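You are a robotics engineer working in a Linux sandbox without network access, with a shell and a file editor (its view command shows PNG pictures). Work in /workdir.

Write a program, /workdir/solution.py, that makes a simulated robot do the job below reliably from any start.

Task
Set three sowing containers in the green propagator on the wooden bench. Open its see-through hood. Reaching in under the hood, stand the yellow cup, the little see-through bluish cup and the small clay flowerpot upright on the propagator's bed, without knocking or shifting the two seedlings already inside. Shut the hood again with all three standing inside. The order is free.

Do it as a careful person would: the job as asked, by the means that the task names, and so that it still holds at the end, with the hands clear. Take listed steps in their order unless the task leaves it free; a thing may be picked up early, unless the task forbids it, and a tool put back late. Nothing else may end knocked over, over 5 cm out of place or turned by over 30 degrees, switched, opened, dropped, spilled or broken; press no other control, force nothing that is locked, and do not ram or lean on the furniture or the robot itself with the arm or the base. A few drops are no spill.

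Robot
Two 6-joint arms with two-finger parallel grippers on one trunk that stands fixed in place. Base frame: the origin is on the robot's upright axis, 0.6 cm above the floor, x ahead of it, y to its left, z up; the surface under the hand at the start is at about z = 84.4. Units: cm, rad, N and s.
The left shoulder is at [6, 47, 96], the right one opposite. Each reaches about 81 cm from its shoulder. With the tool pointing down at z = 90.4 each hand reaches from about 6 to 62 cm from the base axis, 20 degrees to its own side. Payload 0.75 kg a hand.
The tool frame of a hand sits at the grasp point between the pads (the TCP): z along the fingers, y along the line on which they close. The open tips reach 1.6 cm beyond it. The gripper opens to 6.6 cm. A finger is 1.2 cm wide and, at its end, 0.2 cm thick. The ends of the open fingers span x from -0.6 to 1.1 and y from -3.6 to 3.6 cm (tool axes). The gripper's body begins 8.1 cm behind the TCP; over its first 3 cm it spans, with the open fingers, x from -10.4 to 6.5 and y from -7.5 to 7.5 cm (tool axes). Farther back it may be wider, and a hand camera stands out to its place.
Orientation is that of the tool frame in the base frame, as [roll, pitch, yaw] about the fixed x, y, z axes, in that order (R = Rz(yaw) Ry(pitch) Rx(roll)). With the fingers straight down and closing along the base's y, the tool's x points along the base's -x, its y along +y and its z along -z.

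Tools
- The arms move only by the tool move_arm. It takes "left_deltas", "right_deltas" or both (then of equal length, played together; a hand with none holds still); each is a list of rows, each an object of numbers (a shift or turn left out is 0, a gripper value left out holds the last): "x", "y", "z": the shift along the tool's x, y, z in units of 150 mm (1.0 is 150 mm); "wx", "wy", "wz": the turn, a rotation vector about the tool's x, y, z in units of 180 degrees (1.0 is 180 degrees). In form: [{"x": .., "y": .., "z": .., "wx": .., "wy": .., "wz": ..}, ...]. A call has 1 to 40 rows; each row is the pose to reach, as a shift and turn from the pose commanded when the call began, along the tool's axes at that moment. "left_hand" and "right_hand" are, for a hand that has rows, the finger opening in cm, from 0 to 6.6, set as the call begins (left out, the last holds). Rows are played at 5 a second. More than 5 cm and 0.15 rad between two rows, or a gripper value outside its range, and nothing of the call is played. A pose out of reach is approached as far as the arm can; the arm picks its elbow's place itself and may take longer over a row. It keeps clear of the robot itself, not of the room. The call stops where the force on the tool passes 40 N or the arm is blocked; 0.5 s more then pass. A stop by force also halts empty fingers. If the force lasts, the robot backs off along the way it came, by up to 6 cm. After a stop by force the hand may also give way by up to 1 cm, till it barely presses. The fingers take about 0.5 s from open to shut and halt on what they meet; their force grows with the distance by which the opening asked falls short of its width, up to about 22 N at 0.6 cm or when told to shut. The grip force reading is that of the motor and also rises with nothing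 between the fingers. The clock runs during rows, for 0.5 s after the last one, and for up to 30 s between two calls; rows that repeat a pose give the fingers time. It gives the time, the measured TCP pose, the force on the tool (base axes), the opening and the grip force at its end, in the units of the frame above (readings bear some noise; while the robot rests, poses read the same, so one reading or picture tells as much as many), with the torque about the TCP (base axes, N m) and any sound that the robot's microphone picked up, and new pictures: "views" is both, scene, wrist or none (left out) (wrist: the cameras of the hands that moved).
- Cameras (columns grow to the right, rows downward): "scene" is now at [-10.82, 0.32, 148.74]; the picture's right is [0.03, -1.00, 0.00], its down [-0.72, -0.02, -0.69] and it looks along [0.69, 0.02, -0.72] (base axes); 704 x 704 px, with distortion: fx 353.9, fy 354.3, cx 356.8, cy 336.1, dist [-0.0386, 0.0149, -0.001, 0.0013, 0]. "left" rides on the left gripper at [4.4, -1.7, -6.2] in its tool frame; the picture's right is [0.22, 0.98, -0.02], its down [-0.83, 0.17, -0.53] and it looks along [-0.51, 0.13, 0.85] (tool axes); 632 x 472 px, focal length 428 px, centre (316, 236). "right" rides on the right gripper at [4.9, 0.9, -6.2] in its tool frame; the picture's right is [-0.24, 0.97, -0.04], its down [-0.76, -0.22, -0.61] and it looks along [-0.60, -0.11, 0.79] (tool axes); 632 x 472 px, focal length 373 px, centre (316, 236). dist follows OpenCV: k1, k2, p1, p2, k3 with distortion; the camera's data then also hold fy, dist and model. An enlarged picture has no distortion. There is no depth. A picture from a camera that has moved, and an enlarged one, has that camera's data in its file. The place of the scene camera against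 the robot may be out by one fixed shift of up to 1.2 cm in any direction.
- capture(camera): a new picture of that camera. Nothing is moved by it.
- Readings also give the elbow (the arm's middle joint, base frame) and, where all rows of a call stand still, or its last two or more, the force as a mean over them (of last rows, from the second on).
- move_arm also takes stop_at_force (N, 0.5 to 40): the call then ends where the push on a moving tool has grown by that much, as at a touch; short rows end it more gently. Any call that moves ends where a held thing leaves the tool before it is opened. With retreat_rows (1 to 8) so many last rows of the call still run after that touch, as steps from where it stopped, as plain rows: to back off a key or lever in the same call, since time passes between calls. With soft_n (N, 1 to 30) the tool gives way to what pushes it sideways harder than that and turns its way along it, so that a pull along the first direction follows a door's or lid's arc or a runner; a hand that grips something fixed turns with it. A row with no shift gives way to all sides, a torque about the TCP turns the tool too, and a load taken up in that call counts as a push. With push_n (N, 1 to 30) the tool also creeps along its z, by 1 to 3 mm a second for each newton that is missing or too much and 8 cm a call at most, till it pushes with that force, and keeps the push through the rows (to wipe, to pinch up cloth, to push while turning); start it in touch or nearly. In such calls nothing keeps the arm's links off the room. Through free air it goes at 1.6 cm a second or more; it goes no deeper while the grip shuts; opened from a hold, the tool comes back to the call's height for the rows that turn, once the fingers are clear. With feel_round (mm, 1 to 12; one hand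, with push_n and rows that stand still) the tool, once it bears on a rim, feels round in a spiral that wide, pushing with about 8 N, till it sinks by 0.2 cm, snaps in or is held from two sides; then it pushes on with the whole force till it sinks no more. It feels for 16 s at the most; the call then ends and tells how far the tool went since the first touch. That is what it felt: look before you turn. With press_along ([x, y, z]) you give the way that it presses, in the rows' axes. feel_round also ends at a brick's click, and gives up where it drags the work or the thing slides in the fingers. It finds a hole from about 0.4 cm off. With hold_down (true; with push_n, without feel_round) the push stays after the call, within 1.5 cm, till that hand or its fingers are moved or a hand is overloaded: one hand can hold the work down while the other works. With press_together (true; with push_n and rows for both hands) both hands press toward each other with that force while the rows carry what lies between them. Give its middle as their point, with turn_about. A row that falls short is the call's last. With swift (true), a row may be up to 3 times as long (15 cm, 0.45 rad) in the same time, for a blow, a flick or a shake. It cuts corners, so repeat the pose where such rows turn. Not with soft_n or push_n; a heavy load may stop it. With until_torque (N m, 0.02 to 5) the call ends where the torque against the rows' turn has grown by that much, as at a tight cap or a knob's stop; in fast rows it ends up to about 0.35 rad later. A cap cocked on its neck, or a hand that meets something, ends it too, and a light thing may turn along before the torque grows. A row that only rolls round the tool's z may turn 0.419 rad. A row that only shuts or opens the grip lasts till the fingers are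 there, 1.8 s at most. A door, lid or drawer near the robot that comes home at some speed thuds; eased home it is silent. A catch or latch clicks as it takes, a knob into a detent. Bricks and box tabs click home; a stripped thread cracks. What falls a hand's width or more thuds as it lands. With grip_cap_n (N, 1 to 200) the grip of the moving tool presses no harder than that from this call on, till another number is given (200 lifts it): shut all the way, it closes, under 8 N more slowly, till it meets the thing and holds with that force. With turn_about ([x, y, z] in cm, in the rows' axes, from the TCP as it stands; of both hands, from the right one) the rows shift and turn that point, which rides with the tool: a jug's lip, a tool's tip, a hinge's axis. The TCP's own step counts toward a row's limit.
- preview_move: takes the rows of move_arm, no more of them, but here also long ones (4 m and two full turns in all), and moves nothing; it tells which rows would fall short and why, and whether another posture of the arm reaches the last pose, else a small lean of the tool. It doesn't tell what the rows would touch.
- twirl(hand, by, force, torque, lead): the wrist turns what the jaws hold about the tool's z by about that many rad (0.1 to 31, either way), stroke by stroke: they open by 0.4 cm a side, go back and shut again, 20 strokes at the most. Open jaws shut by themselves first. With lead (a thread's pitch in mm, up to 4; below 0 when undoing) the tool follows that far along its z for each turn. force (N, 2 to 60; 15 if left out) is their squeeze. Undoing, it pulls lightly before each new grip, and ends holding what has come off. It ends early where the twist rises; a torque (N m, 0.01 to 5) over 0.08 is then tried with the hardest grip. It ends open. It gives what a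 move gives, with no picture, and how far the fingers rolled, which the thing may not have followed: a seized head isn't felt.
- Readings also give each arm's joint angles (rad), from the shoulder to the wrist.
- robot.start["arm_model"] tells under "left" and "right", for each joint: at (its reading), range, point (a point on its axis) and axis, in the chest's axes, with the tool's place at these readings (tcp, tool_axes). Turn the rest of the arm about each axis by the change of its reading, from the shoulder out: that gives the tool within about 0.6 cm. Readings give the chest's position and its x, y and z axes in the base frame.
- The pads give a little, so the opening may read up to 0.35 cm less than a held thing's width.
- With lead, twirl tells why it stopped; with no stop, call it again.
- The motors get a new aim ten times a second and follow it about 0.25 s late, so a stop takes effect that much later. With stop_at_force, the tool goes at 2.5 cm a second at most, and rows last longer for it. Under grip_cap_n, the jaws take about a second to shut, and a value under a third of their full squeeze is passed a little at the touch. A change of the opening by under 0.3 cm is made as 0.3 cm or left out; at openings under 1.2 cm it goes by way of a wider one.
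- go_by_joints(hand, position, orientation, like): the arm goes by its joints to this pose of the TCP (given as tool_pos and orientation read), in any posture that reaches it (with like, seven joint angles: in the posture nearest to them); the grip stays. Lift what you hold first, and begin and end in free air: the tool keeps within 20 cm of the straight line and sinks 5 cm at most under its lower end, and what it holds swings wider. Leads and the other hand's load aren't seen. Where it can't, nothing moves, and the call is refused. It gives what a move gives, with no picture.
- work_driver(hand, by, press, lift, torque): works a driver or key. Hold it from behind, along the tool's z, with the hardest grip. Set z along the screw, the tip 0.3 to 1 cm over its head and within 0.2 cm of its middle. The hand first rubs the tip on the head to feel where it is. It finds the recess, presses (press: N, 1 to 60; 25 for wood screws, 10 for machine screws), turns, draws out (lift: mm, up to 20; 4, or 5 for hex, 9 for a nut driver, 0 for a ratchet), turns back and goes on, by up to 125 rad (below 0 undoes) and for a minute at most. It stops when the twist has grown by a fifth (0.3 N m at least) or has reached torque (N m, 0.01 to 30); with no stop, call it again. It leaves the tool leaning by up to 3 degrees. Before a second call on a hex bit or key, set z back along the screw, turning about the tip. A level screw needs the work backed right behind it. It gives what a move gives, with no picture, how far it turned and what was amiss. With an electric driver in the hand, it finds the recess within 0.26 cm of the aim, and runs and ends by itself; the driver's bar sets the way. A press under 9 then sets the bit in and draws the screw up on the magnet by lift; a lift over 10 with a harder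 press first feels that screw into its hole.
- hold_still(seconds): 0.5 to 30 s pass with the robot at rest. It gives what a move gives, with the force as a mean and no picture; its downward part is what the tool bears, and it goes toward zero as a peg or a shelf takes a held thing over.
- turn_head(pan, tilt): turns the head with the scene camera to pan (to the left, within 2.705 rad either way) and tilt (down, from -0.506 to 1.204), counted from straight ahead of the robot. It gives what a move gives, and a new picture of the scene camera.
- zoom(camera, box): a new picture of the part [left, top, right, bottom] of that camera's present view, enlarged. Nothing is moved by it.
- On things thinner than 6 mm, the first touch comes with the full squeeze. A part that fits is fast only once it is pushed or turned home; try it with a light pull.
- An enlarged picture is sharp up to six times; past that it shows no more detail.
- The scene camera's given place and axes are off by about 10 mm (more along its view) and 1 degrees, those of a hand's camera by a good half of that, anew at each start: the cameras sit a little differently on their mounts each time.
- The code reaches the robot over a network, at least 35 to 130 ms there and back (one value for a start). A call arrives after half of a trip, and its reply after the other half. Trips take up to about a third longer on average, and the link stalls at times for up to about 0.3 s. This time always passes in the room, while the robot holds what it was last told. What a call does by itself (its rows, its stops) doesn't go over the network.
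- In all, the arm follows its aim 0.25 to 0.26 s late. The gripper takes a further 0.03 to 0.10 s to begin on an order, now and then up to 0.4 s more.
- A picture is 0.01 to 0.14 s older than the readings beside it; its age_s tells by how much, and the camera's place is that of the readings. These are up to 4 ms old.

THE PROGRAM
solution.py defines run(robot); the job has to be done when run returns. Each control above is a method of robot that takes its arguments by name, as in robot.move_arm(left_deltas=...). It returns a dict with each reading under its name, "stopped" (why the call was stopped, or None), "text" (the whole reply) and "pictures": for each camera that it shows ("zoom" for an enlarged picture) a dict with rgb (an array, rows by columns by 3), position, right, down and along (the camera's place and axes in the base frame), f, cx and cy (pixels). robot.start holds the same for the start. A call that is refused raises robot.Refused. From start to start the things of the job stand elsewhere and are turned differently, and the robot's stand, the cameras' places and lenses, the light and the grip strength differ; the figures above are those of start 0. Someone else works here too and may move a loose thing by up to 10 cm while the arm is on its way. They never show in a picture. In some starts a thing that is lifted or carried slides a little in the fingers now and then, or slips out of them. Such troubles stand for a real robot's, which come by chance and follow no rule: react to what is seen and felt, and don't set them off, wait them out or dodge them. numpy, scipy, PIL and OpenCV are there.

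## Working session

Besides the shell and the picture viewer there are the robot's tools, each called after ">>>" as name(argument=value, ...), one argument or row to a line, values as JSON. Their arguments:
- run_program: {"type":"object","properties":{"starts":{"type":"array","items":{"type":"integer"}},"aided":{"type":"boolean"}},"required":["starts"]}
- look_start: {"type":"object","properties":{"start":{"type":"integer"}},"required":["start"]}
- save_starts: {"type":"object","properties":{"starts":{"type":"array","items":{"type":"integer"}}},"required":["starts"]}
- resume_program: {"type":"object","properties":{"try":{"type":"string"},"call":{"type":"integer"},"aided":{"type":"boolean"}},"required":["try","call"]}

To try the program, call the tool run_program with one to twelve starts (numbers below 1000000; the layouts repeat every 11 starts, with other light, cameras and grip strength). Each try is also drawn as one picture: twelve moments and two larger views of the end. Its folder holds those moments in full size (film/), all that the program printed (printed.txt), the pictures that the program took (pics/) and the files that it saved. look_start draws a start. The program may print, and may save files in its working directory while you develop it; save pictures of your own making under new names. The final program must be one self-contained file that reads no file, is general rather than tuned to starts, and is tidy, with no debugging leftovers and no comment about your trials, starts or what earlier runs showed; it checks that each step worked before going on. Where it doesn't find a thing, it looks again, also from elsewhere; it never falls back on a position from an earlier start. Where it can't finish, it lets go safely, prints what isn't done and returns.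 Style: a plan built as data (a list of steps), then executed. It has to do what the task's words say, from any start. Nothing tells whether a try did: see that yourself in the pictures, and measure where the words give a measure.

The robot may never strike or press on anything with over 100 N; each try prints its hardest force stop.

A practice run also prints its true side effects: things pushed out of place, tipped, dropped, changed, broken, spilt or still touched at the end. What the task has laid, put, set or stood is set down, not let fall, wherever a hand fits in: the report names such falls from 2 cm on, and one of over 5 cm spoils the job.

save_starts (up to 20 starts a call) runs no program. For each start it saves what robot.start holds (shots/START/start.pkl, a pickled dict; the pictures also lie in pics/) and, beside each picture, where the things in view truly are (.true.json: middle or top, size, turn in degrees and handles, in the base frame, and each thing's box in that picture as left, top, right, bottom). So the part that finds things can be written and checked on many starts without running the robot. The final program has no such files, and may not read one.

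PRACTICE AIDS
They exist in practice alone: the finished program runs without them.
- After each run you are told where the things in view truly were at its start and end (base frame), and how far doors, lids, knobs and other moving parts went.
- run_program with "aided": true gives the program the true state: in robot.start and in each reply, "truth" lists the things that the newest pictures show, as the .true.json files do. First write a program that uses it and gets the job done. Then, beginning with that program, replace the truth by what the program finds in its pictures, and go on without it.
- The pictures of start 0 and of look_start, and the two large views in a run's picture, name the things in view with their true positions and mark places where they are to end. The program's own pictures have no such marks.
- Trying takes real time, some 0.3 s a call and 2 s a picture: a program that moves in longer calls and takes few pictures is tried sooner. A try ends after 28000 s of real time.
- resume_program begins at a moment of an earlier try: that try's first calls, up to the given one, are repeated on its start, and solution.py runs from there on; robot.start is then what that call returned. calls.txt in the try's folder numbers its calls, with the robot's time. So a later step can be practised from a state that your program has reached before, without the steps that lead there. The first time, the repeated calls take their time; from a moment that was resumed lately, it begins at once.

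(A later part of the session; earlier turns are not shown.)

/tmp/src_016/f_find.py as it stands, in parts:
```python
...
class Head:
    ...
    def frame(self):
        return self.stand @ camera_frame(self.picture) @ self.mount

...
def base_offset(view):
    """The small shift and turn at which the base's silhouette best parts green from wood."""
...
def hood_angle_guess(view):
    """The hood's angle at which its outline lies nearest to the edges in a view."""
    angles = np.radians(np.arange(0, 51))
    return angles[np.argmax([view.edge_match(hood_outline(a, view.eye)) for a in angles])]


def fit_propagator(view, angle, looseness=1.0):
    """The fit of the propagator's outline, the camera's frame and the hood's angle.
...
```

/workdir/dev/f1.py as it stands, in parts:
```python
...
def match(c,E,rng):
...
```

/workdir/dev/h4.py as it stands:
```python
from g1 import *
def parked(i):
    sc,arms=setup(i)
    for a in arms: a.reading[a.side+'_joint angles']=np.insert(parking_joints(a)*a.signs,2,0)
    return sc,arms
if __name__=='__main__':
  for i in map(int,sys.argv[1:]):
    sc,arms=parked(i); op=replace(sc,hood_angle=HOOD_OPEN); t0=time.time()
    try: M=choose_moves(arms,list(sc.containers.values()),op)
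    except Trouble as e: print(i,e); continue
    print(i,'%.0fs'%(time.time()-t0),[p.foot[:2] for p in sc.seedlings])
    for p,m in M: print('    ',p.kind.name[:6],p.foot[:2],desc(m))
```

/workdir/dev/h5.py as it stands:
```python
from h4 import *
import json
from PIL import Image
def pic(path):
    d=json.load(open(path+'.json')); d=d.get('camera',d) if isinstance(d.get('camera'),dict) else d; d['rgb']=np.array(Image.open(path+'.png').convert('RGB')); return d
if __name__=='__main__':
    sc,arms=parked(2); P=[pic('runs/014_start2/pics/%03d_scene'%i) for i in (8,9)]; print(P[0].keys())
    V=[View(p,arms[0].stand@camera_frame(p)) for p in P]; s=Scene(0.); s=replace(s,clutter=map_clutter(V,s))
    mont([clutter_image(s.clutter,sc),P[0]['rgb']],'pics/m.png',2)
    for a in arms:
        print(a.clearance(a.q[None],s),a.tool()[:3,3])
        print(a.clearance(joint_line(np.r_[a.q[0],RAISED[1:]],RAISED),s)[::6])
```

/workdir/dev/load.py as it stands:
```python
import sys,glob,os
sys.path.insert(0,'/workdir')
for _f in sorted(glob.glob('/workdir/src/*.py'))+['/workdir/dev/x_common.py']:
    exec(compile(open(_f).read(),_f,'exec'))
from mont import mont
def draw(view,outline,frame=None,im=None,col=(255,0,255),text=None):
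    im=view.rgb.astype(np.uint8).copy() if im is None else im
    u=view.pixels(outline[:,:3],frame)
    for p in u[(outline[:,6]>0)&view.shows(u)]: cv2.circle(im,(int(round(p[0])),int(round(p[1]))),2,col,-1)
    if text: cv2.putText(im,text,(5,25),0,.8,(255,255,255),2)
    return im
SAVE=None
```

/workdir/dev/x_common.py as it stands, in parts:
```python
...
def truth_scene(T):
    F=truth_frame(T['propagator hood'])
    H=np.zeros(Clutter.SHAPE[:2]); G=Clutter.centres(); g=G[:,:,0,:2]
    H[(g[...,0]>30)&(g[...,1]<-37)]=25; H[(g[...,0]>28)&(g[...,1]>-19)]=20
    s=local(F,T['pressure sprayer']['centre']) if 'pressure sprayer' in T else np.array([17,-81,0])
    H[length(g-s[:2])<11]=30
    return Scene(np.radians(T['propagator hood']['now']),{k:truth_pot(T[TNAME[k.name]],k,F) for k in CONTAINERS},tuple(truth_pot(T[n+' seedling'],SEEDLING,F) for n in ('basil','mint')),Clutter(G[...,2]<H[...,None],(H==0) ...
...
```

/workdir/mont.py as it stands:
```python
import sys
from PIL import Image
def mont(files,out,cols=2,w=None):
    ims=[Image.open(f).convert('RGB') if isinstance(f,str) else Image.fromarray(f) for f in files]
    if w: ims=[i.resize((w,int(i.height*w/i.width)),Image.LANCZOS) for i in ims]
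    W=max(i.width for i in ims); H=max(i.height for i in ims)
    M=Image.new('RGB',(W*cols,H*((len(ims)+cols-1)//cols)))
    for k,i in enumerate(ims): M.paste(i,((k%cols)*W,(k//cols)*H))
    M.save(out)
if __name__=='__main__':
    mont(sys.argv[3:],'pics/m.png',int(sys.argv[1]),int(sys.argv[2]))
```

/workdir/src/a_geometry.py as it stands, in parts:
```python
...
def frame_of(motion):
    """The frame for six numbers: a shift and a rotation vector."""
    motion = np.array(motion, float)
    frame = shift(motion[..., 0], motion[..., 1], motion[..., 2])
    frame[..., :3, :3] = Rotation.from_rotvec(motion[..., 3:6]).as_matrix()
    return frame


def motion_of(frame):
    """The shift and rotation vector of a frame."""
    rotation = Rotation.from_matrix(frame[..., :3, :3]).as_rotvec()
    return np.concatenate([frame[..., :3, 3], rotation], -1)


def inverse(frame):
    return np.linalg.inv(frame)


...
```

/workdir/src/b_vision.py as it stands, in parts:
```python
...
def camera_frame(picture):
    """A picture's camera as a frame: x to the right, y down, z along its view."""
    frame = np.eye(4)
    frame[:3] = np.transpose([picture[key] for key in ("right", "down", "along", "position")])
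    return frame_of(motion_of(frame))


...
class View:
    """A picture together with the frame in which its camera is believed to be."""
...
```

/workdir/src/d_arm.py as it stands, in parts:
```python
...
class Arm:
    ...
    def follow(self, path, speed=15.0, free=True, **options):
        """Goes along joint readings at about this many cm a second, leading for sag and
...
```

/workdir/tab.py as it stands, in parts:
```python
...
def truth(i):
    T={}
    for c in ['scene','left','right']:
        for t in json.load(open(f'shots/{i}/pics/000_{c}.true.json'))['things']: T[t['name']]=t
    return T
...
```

```bash
cd /workdir; d=runs/019_start11; awk '/STEP find the yellow/{f=1} f' $d/debug.txt | head -42 | cut -c1-130; grep examined $d/debug.txt | grep clay | head -14 | cut -c1-130; python3 mont.py 3 500 $(ls $d/d*clay* | sed -n '1p;2p;41p')
```

```text
STEP find the yellow cup | call 37 t 132.1 real 199
  #027 yellow cup 0.54 1.00 [-3.32  2.11 -0.    0.   -0.    0.09 -0.  ]
  # overlap 0.92
  #028 yellow cup 0.50 1.00 [-0.01  0.51 -0.99 -0.07 -0.01  0.09  0.  ]
  # overlap 0.88
  #029 yellow cup 0.50 1.00 [-0.   -0.71 -0.3   0.24 -0.01  0.03  0.  ]
  # overlap 0.8
  #030 yellow cup 0.51 1.00 [-0.01  0.79 -0.98 -0.28 -0.01  0.08  0.  ]
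  # overlap 0.87
  #031 yellow cup 0.40 1.00 [-0.01  0.26 -2.08 -0.23 -0.01 -0.01 -0.  ]
  # overlap 0.75
  # examined yellow mid [ -2.32 -52.89   5.47] tilt 0 | true-est [-0.04  1.06 -0.07] tilt 0 dr -0.06 0.49
  #032 yellow cup 0.27 1.00 [-2.62 -0.78 -0.    0.   -0.   -0.02 -0.  ]
  # overlap 0.48
  #033 yellow cup 0.39 1.00 [-0.03  4.63  2.99  0.06  0.   -0.01  0.  ]
  # overlap 0.32
  #034 yellow cup 0.38 1.00 [-0.06  0.4   7.76 -0.28  0.03  0.   -0.  ]
  # overlap 0.66
  #035 yellow cup 0.38 1.00 [-0.02  2.63  4.18  0.19  0.02 -0.04 -0.  ]
  # overlap 0.28
  #036 yellow cup 0.41 1.00 [-0.05  1.28  6.62  0.36  0.02  0.05 -0.  ]
  # overlap 0.69
  # examined yellow mid [  25.96 -117.12    4.14] tilt 87 | true-est [-28.32  65.29   1.26] tilt 0 dr 0.11 0.28
  #037 yellow cup 0.37 1.00 [-3.85  1.19 -0.   -0.    0.   -0.27 -0.  ]
  # overlap 0.0
  #038 yellow cup 0.48 1.00 [ 0.02 -1.62 -3.84  0.09  0.   -0.13 -0.  ]
  # overlap 0.0
  #039 yellow cup 0.49 1.00 [ 0.02 -1.18 -3.4  -0.23  0.   -0.13 -0.  ]
  # overlap 0.0
  #040 yellow cup 0.40 1.00 [ 0.02 -1.42 -4.26  0.22 -0.   -0.12  0.  ]
  # overlap 0.0
  #041 yellow cup 0.54 1.00 [-0.01  1.35 -3.2   0.    0.03 -0.11 -0.  ]
  # overlap 0.33
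  # examined yellow mid [ -6.79 -51.29   3.29] tilt 87 | true-est [ 4.43 -0.54  2.11] tilt 0 dr 0.68 0.18
  #042 yellow cup 0.66 1.00 [-4.42  3.81 -0.    0.   -0.    0.09 -0.  ]
  # overlap 0.93
  # examined yellow mid [ -2.42 -54.19   5.47] tilt 0 | true-est [ 0.06  2.36 -0.07] tilt 0 dr -0.06 0.62
STEP find the bluish cup | call 43 t 139.4 real 218
  #043 bluish cup 0.60 1.00 [-0.52  0.33  0.    0.   -0.    0.06 -0.  ]
  # overlap 0.96
  # examined bluish mid [-12.52 -46.67   3.22] tilt 0 | true-est [ 0.26  0.22 -0.02] tilt 0 dr 0.03 0.57
STEP find the clay flowerpot | call 45 t 141.6 real 223
  # examined clay f mid [  3.38 -31.72   3.43] tilt 0 | true-est [-0.56  0.7  -0.03] tilt 0 dr -0.02 0.55
  # examined clay f mid [50.61 -0.99  3.49] tilt 80 | true-est [-47.78 -30.03  -0.09] tilt 0 dr -0.29 0.28
  # examined clay f mid [51.81 11.96  3.75] tilt 81 | true-est [-48.98 -42.99  -0.35] tilt 0 dr 0.29 0.25
  # examined clay f mid [  2.71 -32.99   3.43] tilt 0 | true-est [ 0.12  1.97 -0.03] tilt 0 dr -0.02 0.52
  # examined clay f mid [49.21  9.95  3.32] tilt 80 | true-est [-46.38 -40.97   0.08] tilt 0 dr 0.18 0.23
  # examined clay f mid [49.83 -1.73  3.46] tilt 81 | true-est [-47.01 -29.3   -0.06] tilt 0 dr -0.20 0.24
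  # examined clay f mid [  2.7 -29.4   3.4] tilt 0 | true-est [ 0.12 -1.62  0.  ] tilt 0 dr 0.02 0.47
  # examined clay f mid [51.68 10.39  3.76] tilt 80 | true-est [-48.85 -41.41  -0.36] tilt 0 dr 0.11 0.2
  # examined clay f mid [50.25 -0.01  3.5 ] tilt 81 | true-est [-47.42 -31.01  -0.1 ] tilt 0 dr -0.03 0.28
  # examined clay f mid [  2.12 -31.53   3.35] tilt 0 | true-est [0.71 0.51 0.05] tilt 0 dr 0.08 0.44
  # examined clay f mid [38.6   5.04  3.4 ] tilt 81 | true-est [-35.77 -36.06  -0.  ] tilt 0 dr 0.09 0.44
  # examined clay f mid [33.97 -6.27  2.94] tilt 81 | true-est [-31.15 -24.76   0.46] tilt 0 dr 0.21 0.13
  # examined clay f mid [  3.42 -31.53   3.43] tilt 0 | true-est [-0.59  0.5  -0.03] tilt 0 dr -0.02 0.54
  # examined clay f mid [51.79 -0.92  3.64] tilt 82 | true-est [-48.97 -30.1   -0.24] tilt 0 dr -0.25 0.27
```

View /workdir/pics/m.png

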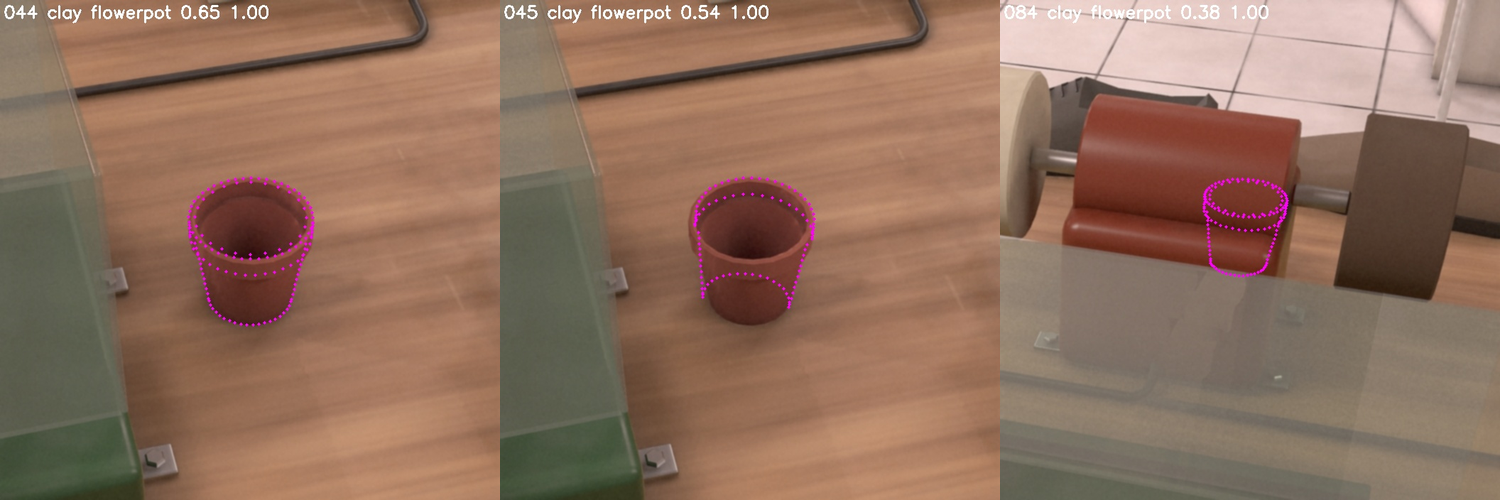

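```bash
cd /workdir; d=runs/019_start11; head -40 $d/debug.txt | grep -v sighting | cut -c1-190; grep examined $d/debug.txt | grep clay | sed -n '10,24p' | cut -c1-130; awk '/TROUBLE/{exit} {print}' $d/debug.txt | tail -36 | grep -v overlap| cut -c1-100 | head -8; python3 mont.py 3 500 $d/d003* $d/d027* $d/d089*
```

```text
STEP swing the arms aside | call 0 t 0.0 real 0
STEP find the propagator | call 2 t 13.2 real 17
  #001 propagator 0.74 1.00 [-0.09 -0.17 -0.04 -0.02 -0.04 -0.03  1.34  0.  ]
  #002 propagator 0.60 1.00 [-0.01  0.16  0.    0.01 -0.01  0.02 -0.3  -0.  ]
  #003 propagator 0.61 1.00 [ 0.    0.06  0.    0.   -0.    0.   -0.21 -0.01]
STEP calibrate the arms and find the seedlings | call 7 t 21.9 real 35
  # misses [(1.0), (2.2), (1.1), (1.2), (8.0), (5.3)]
  # calibrated left [ 2.84 -1.03  0.72 -0.01 -0.03 -0.02 -0.    0.01 -0.01  0.03 -0.04 -0.03 -0.46 -0.08 -0.26  0.   -0.01 -0.  ] 6
  # misses [(2.6), (1.0), (2.4), (4.6), (0.6), (0.8)]
  # calibrated right [ 1.43 -0.73  1.29  0.   -0.01 -0.01 -0.   -0.   -0.01 -0.02 -0.03 -0.01 -0.26  0.05  0.03  0.01 -0.01 -0.01] 6
  # seedlings [(([-8.27, -1.91,  5.  ]), (3.23)), (([ 5.71, 14.87,  5.  ]), (3.35))] [([ 6.89, 15.51]), ([-7.54, -2.03])]
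STEP take the hands clear | call 35 t 127.5 real 192
STEP look at the hood | call 35 t 127.5 real 192
  #026 propagator 0.47 1.00 [-0.01 -0.03  0.02 -0.   -0.    0.01  0.67 -0.  ]
  # hood 7.8 9.4
STEP find the yellow cup | call 37 t 132.1 real 199
  #027 yellow cup 0.54 1.00 [-3.32  2.11 -0.    0.   -0.    0.09 -0.  ]
  # overlap 0.92
  # examined clay f mid [  2.12 -31.53   3.35] tilt 0 | true-est [0.71 0.51 0.05] tilt 0 dr 0.08 0.44
  # examined clay f mid [38.6   5.04  3.4 ] tilt 81 | true-est [-35.77 -36.06  -0.  ] tilt 0 dr 0.09 0.44
  # examined clay f mid [33.97 -6.27  2.94] tilt 81 | true-est [-31.15 -24.76   0.46] tilt 0 dr 0.21 0.13
  # examined clay f mid [  3.42 -31.53   3.43] tilt 0 | true-est [-0.59  0.5  -0.03] tilt 0 dr -0.02 0.54
  # examined clay f mid [51.79 -0.92  3.64] tilt 82 | true-est [-48.97 -30.1   -0.24] tilt 0 dr -0.25 0.27
  # examined clay f mid [51.79 11.89  3.75] tilt 81 | true-est [-48.96 -42.91  -0.35] tilt 0 dr 0.21 0.28
  # examined clay f mid [  2.71 -33.     3.43] tilt 0 | true-est [ 0.12  1.98 -0.03] tilt 0 dr -0.02 0.53
  # examined clay f mid [49.48 10.72  3.36] tilt 81 | true-est [-46.65 -41.74   0.04] tilt 0 dr 0.19 0.28
  # examined clay f mid [49.31 -0.32  3.56] tilt 81 | true-est [-46.48 -30.71  -0.16] tilt 0 dr -0.24 0.28
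  # examined clay f mid [  2.73 -29.42   3.4 ] tilt 0 | true-est [ 0.09 -1.6   0.  ] tilt 0 dr 0.02 0.46
  # examined clay f mid [53.63 13.08  4.05] tilt 80 | true-est [-50.81 -44.1   -0.65] tilt 0 dr 0.03 0.26
  # examined clay f mid [51.34  0.77  3.75] tilt 81 | true-est [-48.52 -31.79  -0.35] tilt 0 dr 0.02 0.25
  # examined clay f mid [  2.28 -31.58   3.3 ] tilt 0 | true-est [0.55 0.56 0.1 ] tilt 0 dr 0.13 0.51
  # examined clay f mid [  2.28 -31.58   3.3 ] tilt 0 | true-est [0.55 0.56 0.1 ] tilt 0 dr 0.13 0.52
  # examined clay f mid [  2.28 -31.58   3.3 ] tilt 0 | true-est [0.55 0.56 0.1 ] tilt 0 dr 0.13 0.52
  #088 clay flowerpot 0.39 1.00 [-0.02 -1.13  2.44 -0.21  0.01  0.07  0.  ]
  # examined clay f mid [50.25 -0.01  3.5 ] tilt 81 | true-est [-47.42 -31.01  -0.1 ] tilt 0 dr -0.0
  #089 clay flowerpot 0.74 1.00 [-1.88 -1.53 -0.   -0.    0.    0.01  0.  ]
  #090 clay flowerpot 0.43 1.00 [ 0.01  2.05 -0.42 -0.12 -0.01 -0.04 -0.  ]
  #091 clay flowerpot 0.41 1.00 [ 0.01  1.33  0.19  0.1  -0.   -0.02 -0.  ]
  #092 clay flowerpot 0.42 1.00 [ 0.01 -2.07 -0.26  0.13 -0.   -0.04 -0.  ]
  #093 clay flowerpot 0.49 1.00 [ 0.02  0.17 -0.86  0.05  0.   -0.16 -0.  ]
  # examined clay f mid [  2.12 -31.53   3.35] tilt 0 | true-est [0.71 0.51 0.05] tilt 0 dr 0.08 0.4
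```

View /workdir/pics/m.png

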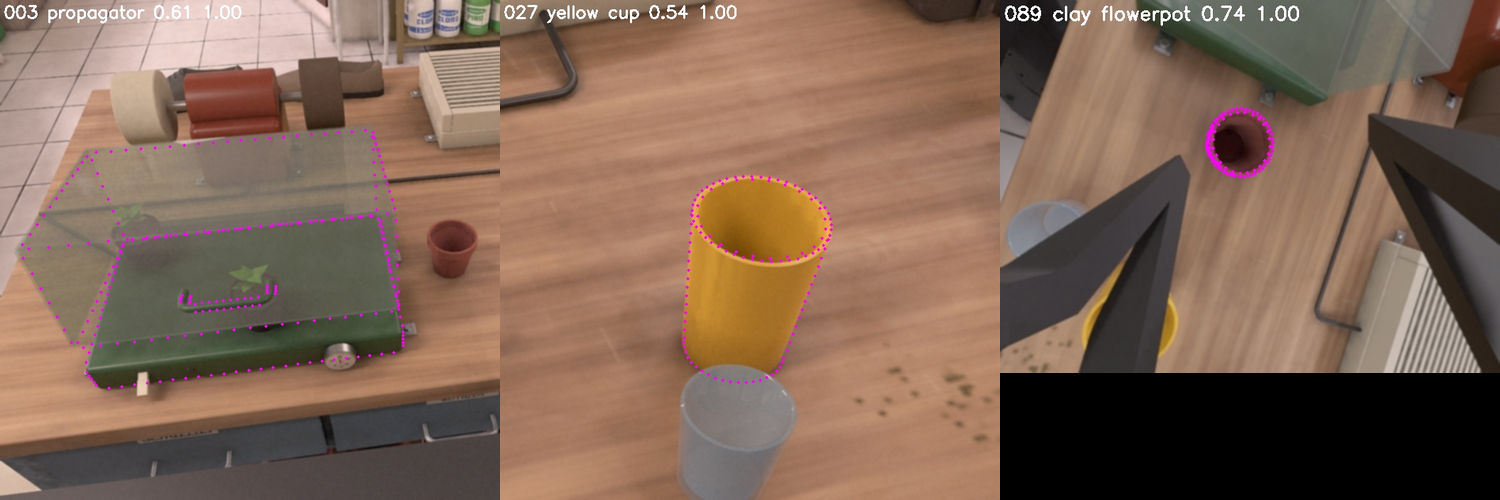

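```bash
cd /workdir; ls runs/*/pics/00[5-9]_zoom.png | tr '\n' ' '; cat dev/h7.py; cat tab.py | head -30; cat dev/f6.py | head -30
```

```text
runs/002_start0/pics/006_zoom.png runs/002_start0/pics/008_zoom.png runs/003_start0/pics/007_zoom.png runs/003_start0/pics/008_zoom.png runs/004_start1/pics/008_zoom.png runs/004_start1/pics/009_zoom.png runs/004_start2/pics/008_zoom.png runs/004_start2/pics/009_zoom.png runs/004_start3/pics/008_zoom.png runs/004_start3/pics/009_zoom.png runs/004_start5/pics/008_zoom.png runs/004_start5/pics/009_zoom.png runs/011_start1/pics/006_zoom.png runs/011_start1/pics/007_zoom.png runs/011_start1/pics/009_zoom.png runs/011_start3/pics/006_zoom.png runs/011_start3/pics/008_zoom.png runs/011_start3/pics/009_zoom.png runs/011_start48/pics/006_zoom.png runs/011_start48/pics/007_zoom.png runs/011_start48/pics/009_zoom.png runs/011_start7/pics/006_zoom.png runs/011_start7/pics/008_zoom.png runs/011_start7/pics/009_zoom.png runs/012_start1/pics/007_zoom.png runs/012_start1/pics/008_zoom.png runs/012_start1/pics/009_zoom.png runs/012_start2/pics/007_zoom.png runs/012_start2/pics/008_zoom.png runs/012_start2/pics/009_zoom.png runs/012_start3/pics/007_zoom.png runs/012_start3/pics/008_zoom.png runs/012_start3/pics/009_zoom.png runs/012_start31/pics/007_zoom.png runs/012_start31/pics/008_zoom.png runs/012_start31/pics/009_zoom.png runs/012_start48/pics/007_zoom.png runs/012_start48/pics/008_zoom.png runs/012_start48/pics/009_zoom.png runs/012_start7/pics/007_zoom.png runs/012_start7/pics/008_zoom.png runs/012_start7/pics/009_zoom.png runs/013_start1/pics/007_zoom.png runs/013_start1/pics/008_zoom.png runs/013_start1/pics/009_zoom.png runs/014_start2/pics/007_zoom.png runs/015_start2/pics/007_zoom.png runs/015_start3/pics/007_zoom.png runs/016_start2/pics/007_zoom.png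 runs/016_start3/pics/007_zoom.png runs/019_start11/pics/007_zoom.png runs/019_start12/pics/007_zoom.png runs/019_start14/pics/007_zoom.png runs/019_start15/pics/007_zoom.png runs/019_start20/pics/007_zoom.png runs/019_start21/pics/007_zoom.png import load as L
from sim import *
class Eye(Sim):
    def turn_head(s,**k): return dict(pictures=s.start['pictures'])
    capture=turn_head
    def zoom(s,camera,box):
        p=s.start['pictures'][camera]; k=704/(box[2]-box[0]); z=dict(p,f=p['f']*k,fy=p['fy']*k,cx=(p['cx']-box[0])*k,cy=(p['cy']-box[1])*k); z['dist']=None
        u,v=np.meshgrid(np.arange(704.),np.arange(704.)); w=View(p,np.eye(4)); m=w.pixels(np.dstack([(u-z['cx'])/z['f'],(v-z['cy'])/z['fy'],0*u+1]))
        z['rgb']=cv2.remap(np.asarray(p['rgb']),np.float32(m),None,cv2.INTER_CUBIC); return dict(pictures={'zoom':z})
L.SAVE='/tmp/d/'; L.SURE=.2
if __name__=='__main__':
  for i in map(int,sys.argv[1:]):
    r=Eye(i); job=Job(r); sc,stand=truth_scene(truth(i)); locate_propagator(job); look_at_hood(job)
    for k in CONTAINERS: find_container(job,k); print(job.scene.containers[k].foot-sc.containers[k].foot)
    a=job.arms[1]; a.wood=np.array([3.7,.3,.3]); p=look_from_hand(a,sc.containers[CONTAINERS[0]],pot_spread(1.5,.2)); print(p and p.foot)
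import json,pickle,sys,numpy as np,glob
def truth(i):
    T={}
    for c in ['scene','left','right']:
        for t in json.load(open(f'shots/{i}/pics/000_{c}.true.json'))['things']: T[t['name']]=t
    return T
if __name__=='__main__':
  for i in sorted(int(p.split('/')[1]) for p in glob.glob('shots/*')):
    T=truth(i); s=pickle.load(open(f'shots/{i}/start.pkl','rb'))
    h=T['propagator hood']; ax=np.array(h['axis']); ax/=np.linalg.norm(ax); ex=np.array([ax[1],-ax[0],0]); P=np.array(h['pivot'])
    def L(p): 
        d=np.array(p)-P; return [round(float(v),1) for v in (d@ex,d@ax,d[2])]
    print('==',i,'pivot',h['pivot'],'yaw %.1f'%np.degrees(np.arctan2(ex[1],ex[0])),'now',h['now'],h['shut_open'],'handle',h['handles'],L(h['handles'][0]),'ctr',L(h['centre']),'head',s['head pan, tilt'],s['left_tool_pos'],s['right_tool_pos'], s['pictures']['scene']['position'],s['pictures']['scene']['f'])
    for n,t in T.items():
        c=t.get('centre',t.get('top'))
        if n!='propagator hood' and 'sprayer ' not in n: print('    ',n[:16],c,L(c),t.get('size'),t.get('foot_top_z'))
from load import *
from tab import truth
ims=[]
for s in (6,8,9):
    D=pickle.load(open(f'dev/cal{s}.pkl','rb')); R=pickle.load(open(f'runs/005_start{s}/out.pkl','rb'))
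    class Rb: start=pickle.load(open(f'shots/{s}/start.pkl','rb'))
    a=Arm(Rb,'left'); N=np.diag([.08**2]*3+[.002**2]*3)
    S=[(o['q'],o['true'],np.linalg.solve(np.eye(6)+o['fit'][2]/4@N,o['fit'][2]/4)) for o in D['obs']]
    a.sightings=S; a.calibrate(); full=a.errors.copy(); print(s,full*np.where(ERROR_SPREAD<.1,57.3,1))
    Q=np.array([o['q'] for o in D['obs']]); T0=a.tool(Q)
    rng=np.random.default_rng(0)
    for n in (2,3,4,6,8):
        e=[]
        for k in range(6):
            a.errors=0*full; a.sightings=[S[i] for i in rng.choice(40,n,False)]; a.calibrate(); e.append(np.sqrt((length((a.tool(Q)-T0)[:,:3,3])**2).mean()))
        print(n,np.array(e))
    a.errors=full
    o=R['obs'][2]; v=View(o['pic'],a.camera(o['q'])); im=(255*(v.rgb/255)**.6).astype(np.uint8).copy()
    for side in (1,-1):
        for e,col in ((full,(255,0,255)),(0*full,(0,255,255))):
            for p in v.pixels((FINGER_HULL+[0,3.3,0])*[1,side,1],a.bracket@frame_of(e[12:])): cv2.circle(im,(int(p[0]),int(p[1])),2,col,-1)
    ims.append(im)
    pickle.dump((im,a.bracket@frame_of(full[12:]),v.focal),open(f'dev/fing{s}.pkl','wb'))
mont(ims,'pics/m.png',3)
```

```bash
cd /workdir; cat > dev/k4.py <<'EOF'
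from h5 import *
import re
def cases():
    for f in sorted(glob.glob('runs/01[2469]*/pics/007_zoom.png')+glob.glob('runs/0[2-9][0-9]*/pics/007_zoom.png')):
        i=int(re.search(r'start(\d+)',f)[1])
        if os.path.exists(f'shots/{i}') and os.path.exists(f.replace('007_zoom','006_scene')): yield i,f[:-12]
if __name__=='__main__':
  for i,d in cases():
    if len(sys.argv)>1 and str(i) not in sys.argv: continue
    p=pic(d+'007_zoom'); sc,stand=truth_scene(truth(i)); F0=stand@camera_frame(p); v=View(p,F0); rng=np.random.default_rng(0); R=[]
    for k in range(8):
        v.frame=frame_of(rng.normal(size=6)*[.4,.4,0,.01,.01,.015])@F0
        v.frame=inverse(base_offset(v))@v.frame; a=sc.hood_angle
        if k%2: v.frame=fit_propagator(v,None)[1]
        for _ in range(2): fit,v.frame,a=fit_propagator(v,hood_angle_guess(v))
        R.append((fit.support,np.degrees(a-sc.hood_angle),v.eye-F0[:3,3],np.degrees(motion_of(v.frame@inverse(F0))[3:])))
    print(i,d[5:8],' '.join('%.2f/%.1f'%r[:2] for r in R)); b=max(R,key=lambda r:r[0]); print('      best',b[2],b[3])
EOF
OMP_NUM_THREADS=2 python3 dev/k4.py
```

```text
1 012 0.62/-0.2 0.46/-0.1 0.61/-0.3 0.61/-0.2 0.62/-0.2 0.61/-0.3 0.61/-0.3 0.61/-0.3
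      best [-0.47 -0.33  1.07] [ 0.43 -0.1  -0.27]
2 012 0.72/-0.6 0.72/-0.5 0.72/-0.5 0.72/-0.5 0.72/-0.6 0.72/-0.6 0.72/-0.6 0.72/-0.5
      best [-1.16 -0.5   0.53] [ 0.5  -0.58 -1.08]
3 012 0.74/-0.2 0.74/-0.2 0.74/-0.2 0.74/-0.2 0.74/-0.2 0.74/-0.2 0.74/-0.2 0.74/-0.2
      best [-0.52  2.35 -0.56] [-0.29  0.59 -0.24]
31 012 0.77/-0.1 0.77/-0.1 0.77/-0.1 0.77/-0.2 0.77/-0.1 0.77/-0.1 0.77/-0.1 0.77/-0.1
      best [ 0.08  0.14 -0.34] [0.72 0.17 0.12]
48 012 0.69/-0.1 0.68/-0.0 0.69/-0.0 0.69/-0.0 0.69/-0.1 0.69/-0.0 0.69/-0.1 0.69/-0.0
      best [-0.19 -0.82  0.61] [ 0.07 -0.01  0.29]
7 012 0.68/-0.4 0.67/-0.3 0.68/-0.2 0.68/-0.2 0.67/-0.3 0.68/-0.3 0.68/-0.4 0.67/-0.1
      best [-0.11 -0.12 -0.17] [-0.51 -0.    0.69]
2 014 0.72/-0.5 0.73/-0.5 0.73/-0.5 0.73/-0.5 0.72/-0.5 0.72/-0.5 0.72/-0.5 0.72/-0.5
      best [-1.16 -0.47  0.55] [ 0.5  -0.58 -1.11]
2 016 0.72/-0.5 0.72/-0.6 0.72/-0.5 0.72/-0.5 0.72/-0.5 0.72/-0.5 0.72/-0.5 0.72/-0.5
      best [-1.13 -0.48  0.57] [ 0.5  -0.55 -1.1 ]
3 016 0.73/-0.1 0.73/-0.1 0.73/-0.1 0.73/-0.1 0.73/-0.1 0.73/-0.2 0.73/-0.2 0.73/-0.1
      best [-0.54  2.41 -0.43] [-0.33  0.64 -0.29]
11 019 0.71/-0.5 0.60/-1.8 0.71/-0.5 0.61/-1.9 0.71/-0.5 0.61/-1.7 0.71/-0.5 0.60/-1.7
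      best [-0.9   0.25 -0.15] [ 0.17 -0.41  0.73]
12 019 0.60/-0.4 0.60/-0.4 0.60/-0.4 0.60/-0.4 0.60/-0.4 0.60/-0.4 0.60/-0.4 0.60/-0.3
      best [-1.18 -0.68 -0.36] [-0.64 -0.34 -0.38]
14 019 0.75/-0.1 0.75/-0.1 0.75/-0.1 0.75/-0.2 0.75/-0.1 0.75/-0.1 0.76/-0.2 0.75/-0.1
      best [-2.63 -1.87  1.07] [ 0.41 -0.22 -0.39]
15 019 0.68/-0.0 0.68/-0.1 0.68/-0.0 0.68/-0.0 0.68/-0.0 0.68/-0.0 0.68/-0.0 0.68/-0.1
      best [-0.06 -0.52 -0.6 ] [-0.81 -0.19  0.54]
20 019 0.77/-0.0 0.77/-0.0 0.77/-0.0 0.77/-0.0 0.77/-0.1 0.77/-0.0 0.77/-0.0 0.77/-0.0
      best [-2.58 -0.54  1.87] [-0.78 -0.87  0.75]
21 019 0.73/-0.1 0.73/-0.1 0.73/-0.1 0.73/-0.1 0.73/-0.1 0.73/-0.1 0.73/-0.1 0.73/-0.1
      best [-0.68 -0.79  1.73] [-0.14 -0.61  0.67]
```

```bash
cd /workdir; cat > dev/rep.py <<'EOF'
import sys,re
for d in sys.argv[1:]:
    print('==',d); line=''; vis=''
    for l in open(d+'/debug.txt'):
        l=l.rstrip(); m=re.search(r'true-est \[(.*?)\] tilt (\S+)',l)
        e=' '.join('%.1f'%float(x) for x in m[1].split()).replace('-0.0','0').replace('0.0','0').replace('0.','.') if m else ''
        v=re.match(r'  #\d+ (yellow cup|bluish cup|clay flowerpot) (\S+) (\S+)',l)
        if v: vis=v[3][1:] if v[3][0]=='0' else '1'
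        if '# move' in l: print(line) if line else 0; line='  '+re.sub(r'\s+',' ',l[8:]).replace('lean ','L').replace(' flip ','f')
        elif 'from hand' in l: line+=' | %s[%s] t%s/%s %s %s v%s'%(l[14],e,re.search(r'tilt (\d+)',l)[1],m[2],*[x[1:] if x[0]=='0' else '1' for x in l.split()[-2:]],vis)
        elif 'gripped' in l: line+=' | G[%s] t%s w%s'%(e,m[2],l.split()[-1])
        elif 'released' in l: line+=' | R[%s]'%e
        elif '!!' in l:
            a,b=[[float(x) for x in s.split()] for s in re.findall(r'\[(.*?)\]',l)[:2]]; dd=sum((x-y)**2 for x,y in zip(a,b))**.5
            line+=' !%.1f'%dd if dd<1.2 and 'seedling' not in l else '\n'+l[:200]+'\n'
        elif 'still there' in l:
            s,v,dist=map(float,l.split()[-3:])
            if v>.3 and (s<.55 or dist>1.1): line+=' ?%s(%.2f %.2f %.1f)'%(l[16],s,v,dist)
        elif 'on bed' in l: line+=' B%s%s'%(l[11],l.split()[-1])
        elif 'examined' in l and float(l.split()[-1])>.38: line+=' E%s%s[%s]t%s'%(l[13],l.split()[-1],e,re.search(r'tilt (\d+)',l)[1])
        elif re.search('TROUBLE|unsettled|STOPPED|narrow|END|route.*False',l): line+=' <'+l.strip(' #')[:150]+'>'
    print(line)
EOF
python3 dev/rep.py runs/019_start{12,14,15,20,21}
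```

```text
== runs/019_start12
 Ey0.77[-.3 .3 0]t0 Eb0.72[0 .3 0]t0 Ec0.7[-.4 .2 0]t0 <narrow route 0.6>
   l 23.5 [ 3. -8.4] L58f1 | b[0 .1 .1] t0/0 .82 .82 v.67 | G[-.1 -.1 .2] t3 w0.69 | b[.2 .2 -.2] t1/2 .81 .64 v.19 | b[.2 0 -.3] t1/2 .76 .4 v.18 | b[.2 0 -.3] t2/2 .76 .4 v.18 | R[.3 .1 0] | b[0 0 -.1] t0/0 .84 .66 v.68
   l 4.6 [-5. -4.8] L41f0 | y[.1 0 .1] t0/0 .81 .99 v.49 | G[.2 .1 .2] t3 w0.45 | y[0 0 .3] t3/4 .84 .99 v.11 | y[.2 -.1 .2] t5/6 .9 1 v.12 | R[-.1 -.2 0] | y[.2 0 .1] t0/0 .78 .97 v.60
   l 5.8 [ -5.8 -14.4] L41f1 ?b(0.49 0.90 0.1) | c[0 0 0] t0/0 .7 .84 v.84 | G[-.1 .2 .1] t3 w0.79 | c[.3 0 -.3] t13/13 .63 .86 v.34 | c[0 -.1 -.2] t1/1 .73 .86 v.36 | R[.1 -.2 0] | c[-.1 0 -.1] t0/0 .72 .85 v.86 By0.0 Bb0.03 Bc0.65 <END 418.9 891>
== runs/019_start14
 Ey0.79[-.1 .6 -.1]t0 Eb0.74[0 .4 -.1]t0 Ec0.73[-.2 .3 -.1]t0
   l 4.0 [ -5. -14.4] L41f1 | y[.1 -.1 -.2] t0/0 .95 .93 v.85 | G[.1 -.2 -.1] t3 w0.64 | y[.2 0 -.2] t2/2 .98 .92 v.44 | y[.2 -.1 -.1] t5/5 .97 .89 v.44 !0.3 | R[.3 .1 -.1] | y[.2 -.1 -.1] t0/0 .93 .93 v.81
   l 11.9 [ -2. -45.] L58f0 | c[.3 .1 0] t0/0 .65 .92 v.72 | G[.3 .1 .2] t3 w0.72 | c[.3 .2 -.1] t3/4 .69 .99 v.25 | c[.3 .2 0] t1/2 .66 .99 v.24 | R[.2 .3 -.1] | c[.1 .1 -.1] t0/0 .61 .94 v.77
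   l 2.1 [-5.8 -4.8] L33f1 | c[0 -.1 -.2] t0/0 .9 .96 v.39 !0.3 | G[-.2 -.4 0] t4 w0.76 | c[.2 -.1 -.2] t1/4 .72 .98 v.18 | c[.2 -.3 -.3] t1/4 .74 .95 v.17 !0.3 | R[.5 -.4 -.1] | c[.1 -.1 -.2] t0/0 .87 .97 v.39
   l 3.5 [-6.6 4.8] L33f1 | b[.1 0 -.2] t0/0 .86 .82 v.85 | G[0 0 -.1] t2 w0.55 | b[.1 .1 -.2] t3/2 .85 .73 v.41 | b[.2 0 -.1] t3/5 .84 .64 v.27 !0.3 | R[.6 -.2 -.1] | b[.1 0 -.2] t0/0 .85 .7 v.84 By0.78 Bb0.6 Bc0.73 <END 448.4 900>
== runs/019_start15
 <narrow route 0.3> Ey0.83[.2 .3 0]t0 Eb0.73[.2 .1 0]t0 Ec0.7[0 .2 0]t0
   l 6.5 [-4.2 13.2] L49f0 | y[.4 .2 -.2] t0/0 .6 .93 v.57 !0.3 | G[.6 .2 0] t5 w0.4 | y[.5 .3 -.4] t6/6 .81 .98 v.23 | y[.5 .2 -.3] t2/1 .82 .97 v.22 | R[.6 .2 0] | y[.4 .1 -.1] t0/0 .72 .93 v.55
   l 11.2 [ 0. -6.] L49f1 ?y(0.42 0.80 0.2) Ey0.76[.3 .6 0]t0 | b[.2 0 -.4] t0/0 .85 .75 v.77 | G[.2 0 -.4] t1 w0.54 | b[.2 0 -.3] t1/1 .79 .55 v.23 | b[.1 .2 -.2] t5/5 .79 .51 v.23 | R[.3 .1 0] | b[.2 .2 -.3] t0/0 .85 .64 v.77
   l 10.2 [ -5.8 -14.4] L49f1 <narrow route 0.3> | c[.3 .3 -.7] t0/0 .87 .8 v.63 !0.3 | G[.4 .1 -.5] t4 w0.83 | c[.4 .2 -.6] t2/4 .75 .69 v.44 | c[.4 .2 -.4] t1/2 .74 .73 v.43 | R[.5 .3 0] | c[.4 .1 -.3] t0/0 .76 .82 v.54 By0.76 Bb0.0 Bc0.03 <END 456.8 923>
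== runs/019_start20
 Ey0.89[.1 .6 -.1]t0 Eb0.78[.1 .3 0]t0 Ec0.78[0 .4 -.1]t0
   l 3.0 [-5.8 -4.8] L26f1 | b[0 .1 -.3] t0/0 .77 .89 v.86 | G[-.2 .2 -.2] t3 w0.51 | b[0 .1 -.3] t4/4 .84 .87 v.42 | b[.1 .1 -.3] t1/1 .89 .57 v.42 | R[.2 -.1 0] | b[.1 0 -.2] t0/0 .85 .63 v.86
   l 3.1 [-4.2 4.8] L41f1 | c[0 .1 -.3] t0/0 .6 .94 v.83 !0.4 | G[-.2 .3 -.1] t3 w0.59 | c[-.1 .1 -.3] t5/5 .82 .95 v.24 | c[.2 0 -.2] t5/5 .71 .92 v.30 | R[.3 -.3 -.1] | c[.3 0 -.3] t0/0 .59 .92 v.89
   r 1.3 [-14. -41.] L41f1 | y[.4 .2 -.1] t0/0 .94 .95 v.79 | G[.3 .2 .1] t4 w0.51 | y[.5 .4 0] t3/4 .87 .95 v.56 | y[.4 .2 -.1] t1/3 .85 .94 v.58 | R[.3 .5 -.1] | y[.2 .2 -.1] t0/0 .94 .94 v.81
   l 4.9 [ -5. -14.4] L41f1 | y[-.1 .1 -.4] t0/0 .92 .97 v.82 !0.4 | G[0 -.2 -.1] t6 w0.55 | y[.1 .3 -.3] t6/6 .94 .98 v.33 | y[.9 -.5 -1.2] t11/5 .7 .95 v.30 <unsettled [-0.02 -0.05 -0.77] [-0.41 -0.2   2.11  0.6   0.72  1.85] [-7.9, 1.6, 21.0]> !0.8 !0.4 | R[.4 -.6 .5]
  !! call 184 move_arm yellow drinking cup moved [ -4.56 -14.96  10.2 ] -> [ -3.25 -14.84   9.6 ] 0 tools [ -6.83 -11.63  12.53] [ -60.08 -133.47   22.71]
 | y[.1 -.1 -.4] t0/0 .93 .95 v.79 By0.66 Bb0.48 Bc0.36 <END 509.7 936>
== runs/019_start21
 Ey0.83[.1 .3 -.1]t0 Eb0.78[.2 .2 -.1]t0 Ec0.74[-.1 .2 0]t0
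   l 22.4 [ 3. -10.8] L58f1 | b[.1 -.1 -.2] t0/0 .82 .94 v.75 | G[.2 -.1 0] t4 w0.46 | b[.1 -.1 -.2] t2/4 .78 .97 v.24 | b[.1 0 -.2] t6/6 .72 .54 v.24 !0.4 | R[.3 -.2 .1] | b[.3 0 -.3] t0/0 .85 .64 v.70
   l 8.3 [-4.2 6. ] L49f1 | y[0 -.2 -.3] t0/0 .9 .94 v.69 !0.3 | G[0 0 -.1] t2 w0.54 | y[-.1 -.3 -.3] t3/2 .93 .97 v.37 | y[.1 0 -.1] t7/5 .81 .95 v.38 | R[-.1 .2 0] | y[.2 0 -.2] t0/0 .81 .93 v.66
   l 3.3 [ -5.8 -14.4] L33f1 | c[-.2 -.1 -.6] t0/0 .81 .93 v.81 !0.4 | G[-.3 .2 -.4] t5 w0.96 | c[-.1 -.1 -.4] t5/6 .72 .95 v.35 | c[.1 0 -.2] t1/1 .76 .94 v.35 | R[.3 0 0] | c[.1 0 -.3] t0/0 .82 .96 v.62 By0.05 Bb0.0 Bc0.28 <END 430.1 798>
```

```bash
cd /workdir; grep -B12 -A6 unsettled runs/019_start20/debug.txt | cut -c1-200; python3 mont.py 3 500 $(ls runs/019_start20/d*yellow* | tail -5 | head -2) $(ls runs/019_start12/d*yellow* | tail -5 | head -1)  $(ls runs/019_start15/d*bluish* | tail -5 | head -1) $(ls runs/019_start21/d*bluish* | tail -5 | head -1) $(ls runs/019_start12/d*bluish* | sed -n 5p)
```

```text
  # gripped yellow mid [-13.59 -40.69   4.97] tilt 0 | true-est [ 0.02 -0.16 -0.07] tilt 6 dr 0.00 0.55
  #057 yellow cup 0.94 0.33 [-0.04  0.1   0.15 -0.12  0.    0.    0.  ]
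  # from hand yellow mid [-13.62 -40.99   6.28] tilt 6 | true-est [ 0.06  0.34 -0.28] tilt 6 dr 0.00 0.94 0.98
  # lifted 0.55
STEP carry it to the bed | call 172 t 436.3 real 821
  # stand costs [3.46 3.71 3.96] [0.08 0.08 0.08]
  # carry route 0.1 True
  # route left [[-14.0, -42.0, 2.0], [-13.0, -38.0, 3.0], [-11.0, -33.0, 4.0], [-10.0, -29.0, 6.0], [-9.0, -25.0, 7.0], [-8.0, -21.0, 8.0], [-7.0, -17.0, 10.0], [-6.0, -15.0, 7.0]]
  #058 yellow cup 0.70 0.30 [ 0.29  0.14 -0.45  0.15 -0.07 -0.   -0.  ]
  # from hand yellow mid [ -5.46 -13.74  11.14] tilt 11 | true-est [ 0.95 -0.52 -1.24] tilt 5 dr 0.00 0.7 0.95
STEP stand it there | call 174 t 441.8 real 832
  # stand costs [3.16 3.31 4.94] [0.   0.05 0.1 ]
  # unsettled [-0.02 -0.05 -0.77] [-0.41 -0.2   2.11  0.6   0.72  1.85] [-7.9, 1.6, 21.0]
  # lowered yellow mid [ -5.   -14.4    9.66] tilt 0 | true-est [ 0.97 -0.19  0.04] tilt 2 dr 0.00 [0.28 0.2  1.28]
  !! call 182 move_arm yellow drinking cup moved [ -4.03 -14.59   9.7 ] -> [ -4.53 -14.56  10.3 ] 18 tools [ -6.31 -11.72  15.37] [ -60.07 -133.45   22.78]
  !! call 183 move_arm yellow drinking cup moved [ -4.53 -14.56  10.3 ] -> [ -4.56 -14.96  10.2 ] 16 tools [ -6.79 -11.79  12.63] [ -60.08 -133.47   22.71]
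  # released yellow mid [ -5.   -14.4    9.66] tilt 0 | true-est [ 0.44 -0.56  0.54] tilt 16 dr 0.00
  !! call 184 move_arm yellow drinking cup moved [ -4.56 -14.96  10.2 ] -> [ -3.25 -14.84   9.6 ] 0 tools [ -6.83 -11.63  12.53] [ -60.08 -133.47   22.71]
  #059 yellow cup 0.93 0.79 [ 1.06 -1.31  0.35  0.   -0.    0.    0.  ]
```

View /workdir/pics/m.png

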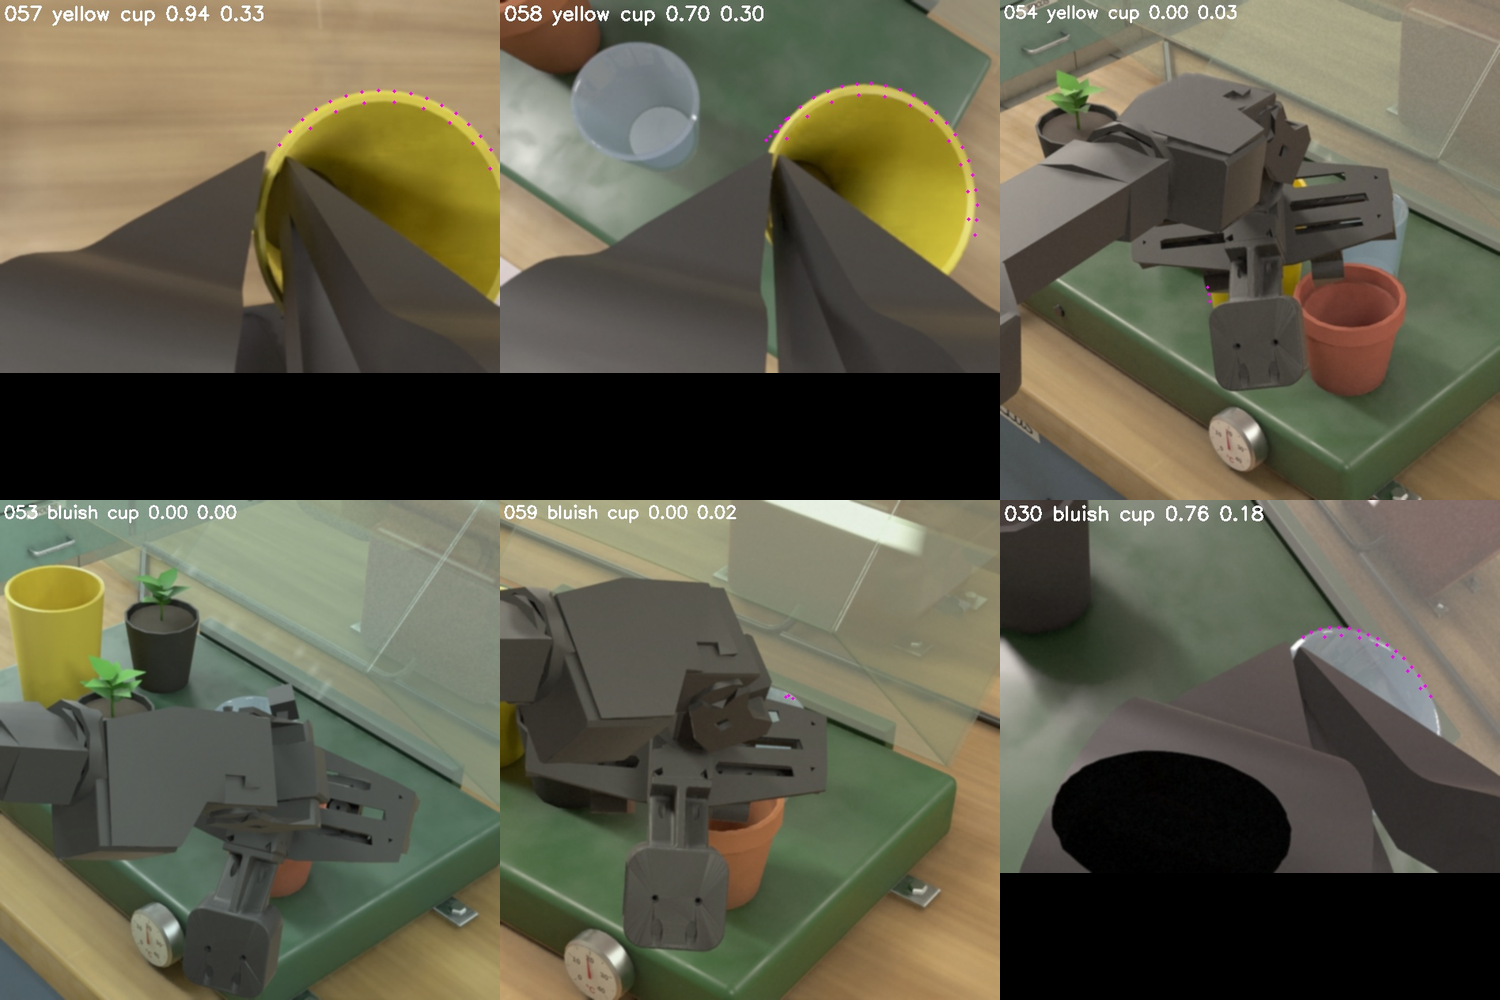

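```bash
cd /workdir; cat > dev/k5.py <<'EOF'
import numpy as np,sys
np.set_printoptions(suppress=True,precision=2,linewidth=200)
for d in sys.argv[1:]:
    D=np.loadtxt(d+'/follow.txt'); mv=np.abs(D[:,10:16]-D[:,4:10]).max(1); err=np.linalg.norm(D[:,40:43],axis=1); free=D[:,2]>0
    small=(mv<.04)&free; mid=(mv>=.04)&(mv<.4)&free; big=(mv>=.4)&free
    print(d[-8:],'n',small.sum(),mid.sum(),big.sum(),'err p50/p90/max',*[np.percentile(err[m],[50,90,100]) for m in (small,mid,big)],'trim',np.degrees(np.abs(D[:,34:40]).max(0)))
EOF
python3 dev/k5.py runs/019_start{12,14,15,20,21}
```

```text
_start12 n 30 13 30 err p50/p90/max [0.22 0.4  0.58] [0.21 0.37 0.38] [0.38 0.87 1.18] trim [1.36 0.68 1.93 1.16 0.98 0.91]
_start14 n 23 16 32 err p50/p90/max [0.18 0.32 0.4 ] [0.17 0.51 0.62] [0.39 0.68 1.11] trim [0.6  0.53 2.01 1.22 0.71 1.  ]
_start15 n 32 10 32 err p50/p90/max [0.21 0.35 0.43] [0.32 0.42 0.47] [0.4  0.76 1.04] trim [1.07 0.65 0.96 1.04 0.57 1.07]
_start20 n 33 15 36 err p50/p90/max [0.21 0.77 0.83] [0.23 0.61 0.8 ] [0.39 0.81 1.7 ] trim [0.72 2.01 1.46 2.01 0.61 0.87]
_start21 n 22 13 31 err p50/p90/max [0.22 0.48 0.59] [0.15 0.4  0.8 ] [0.47 0.66 1.16] trim [0.74 1.01 2.01 1.3  1.08 1.15]
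```

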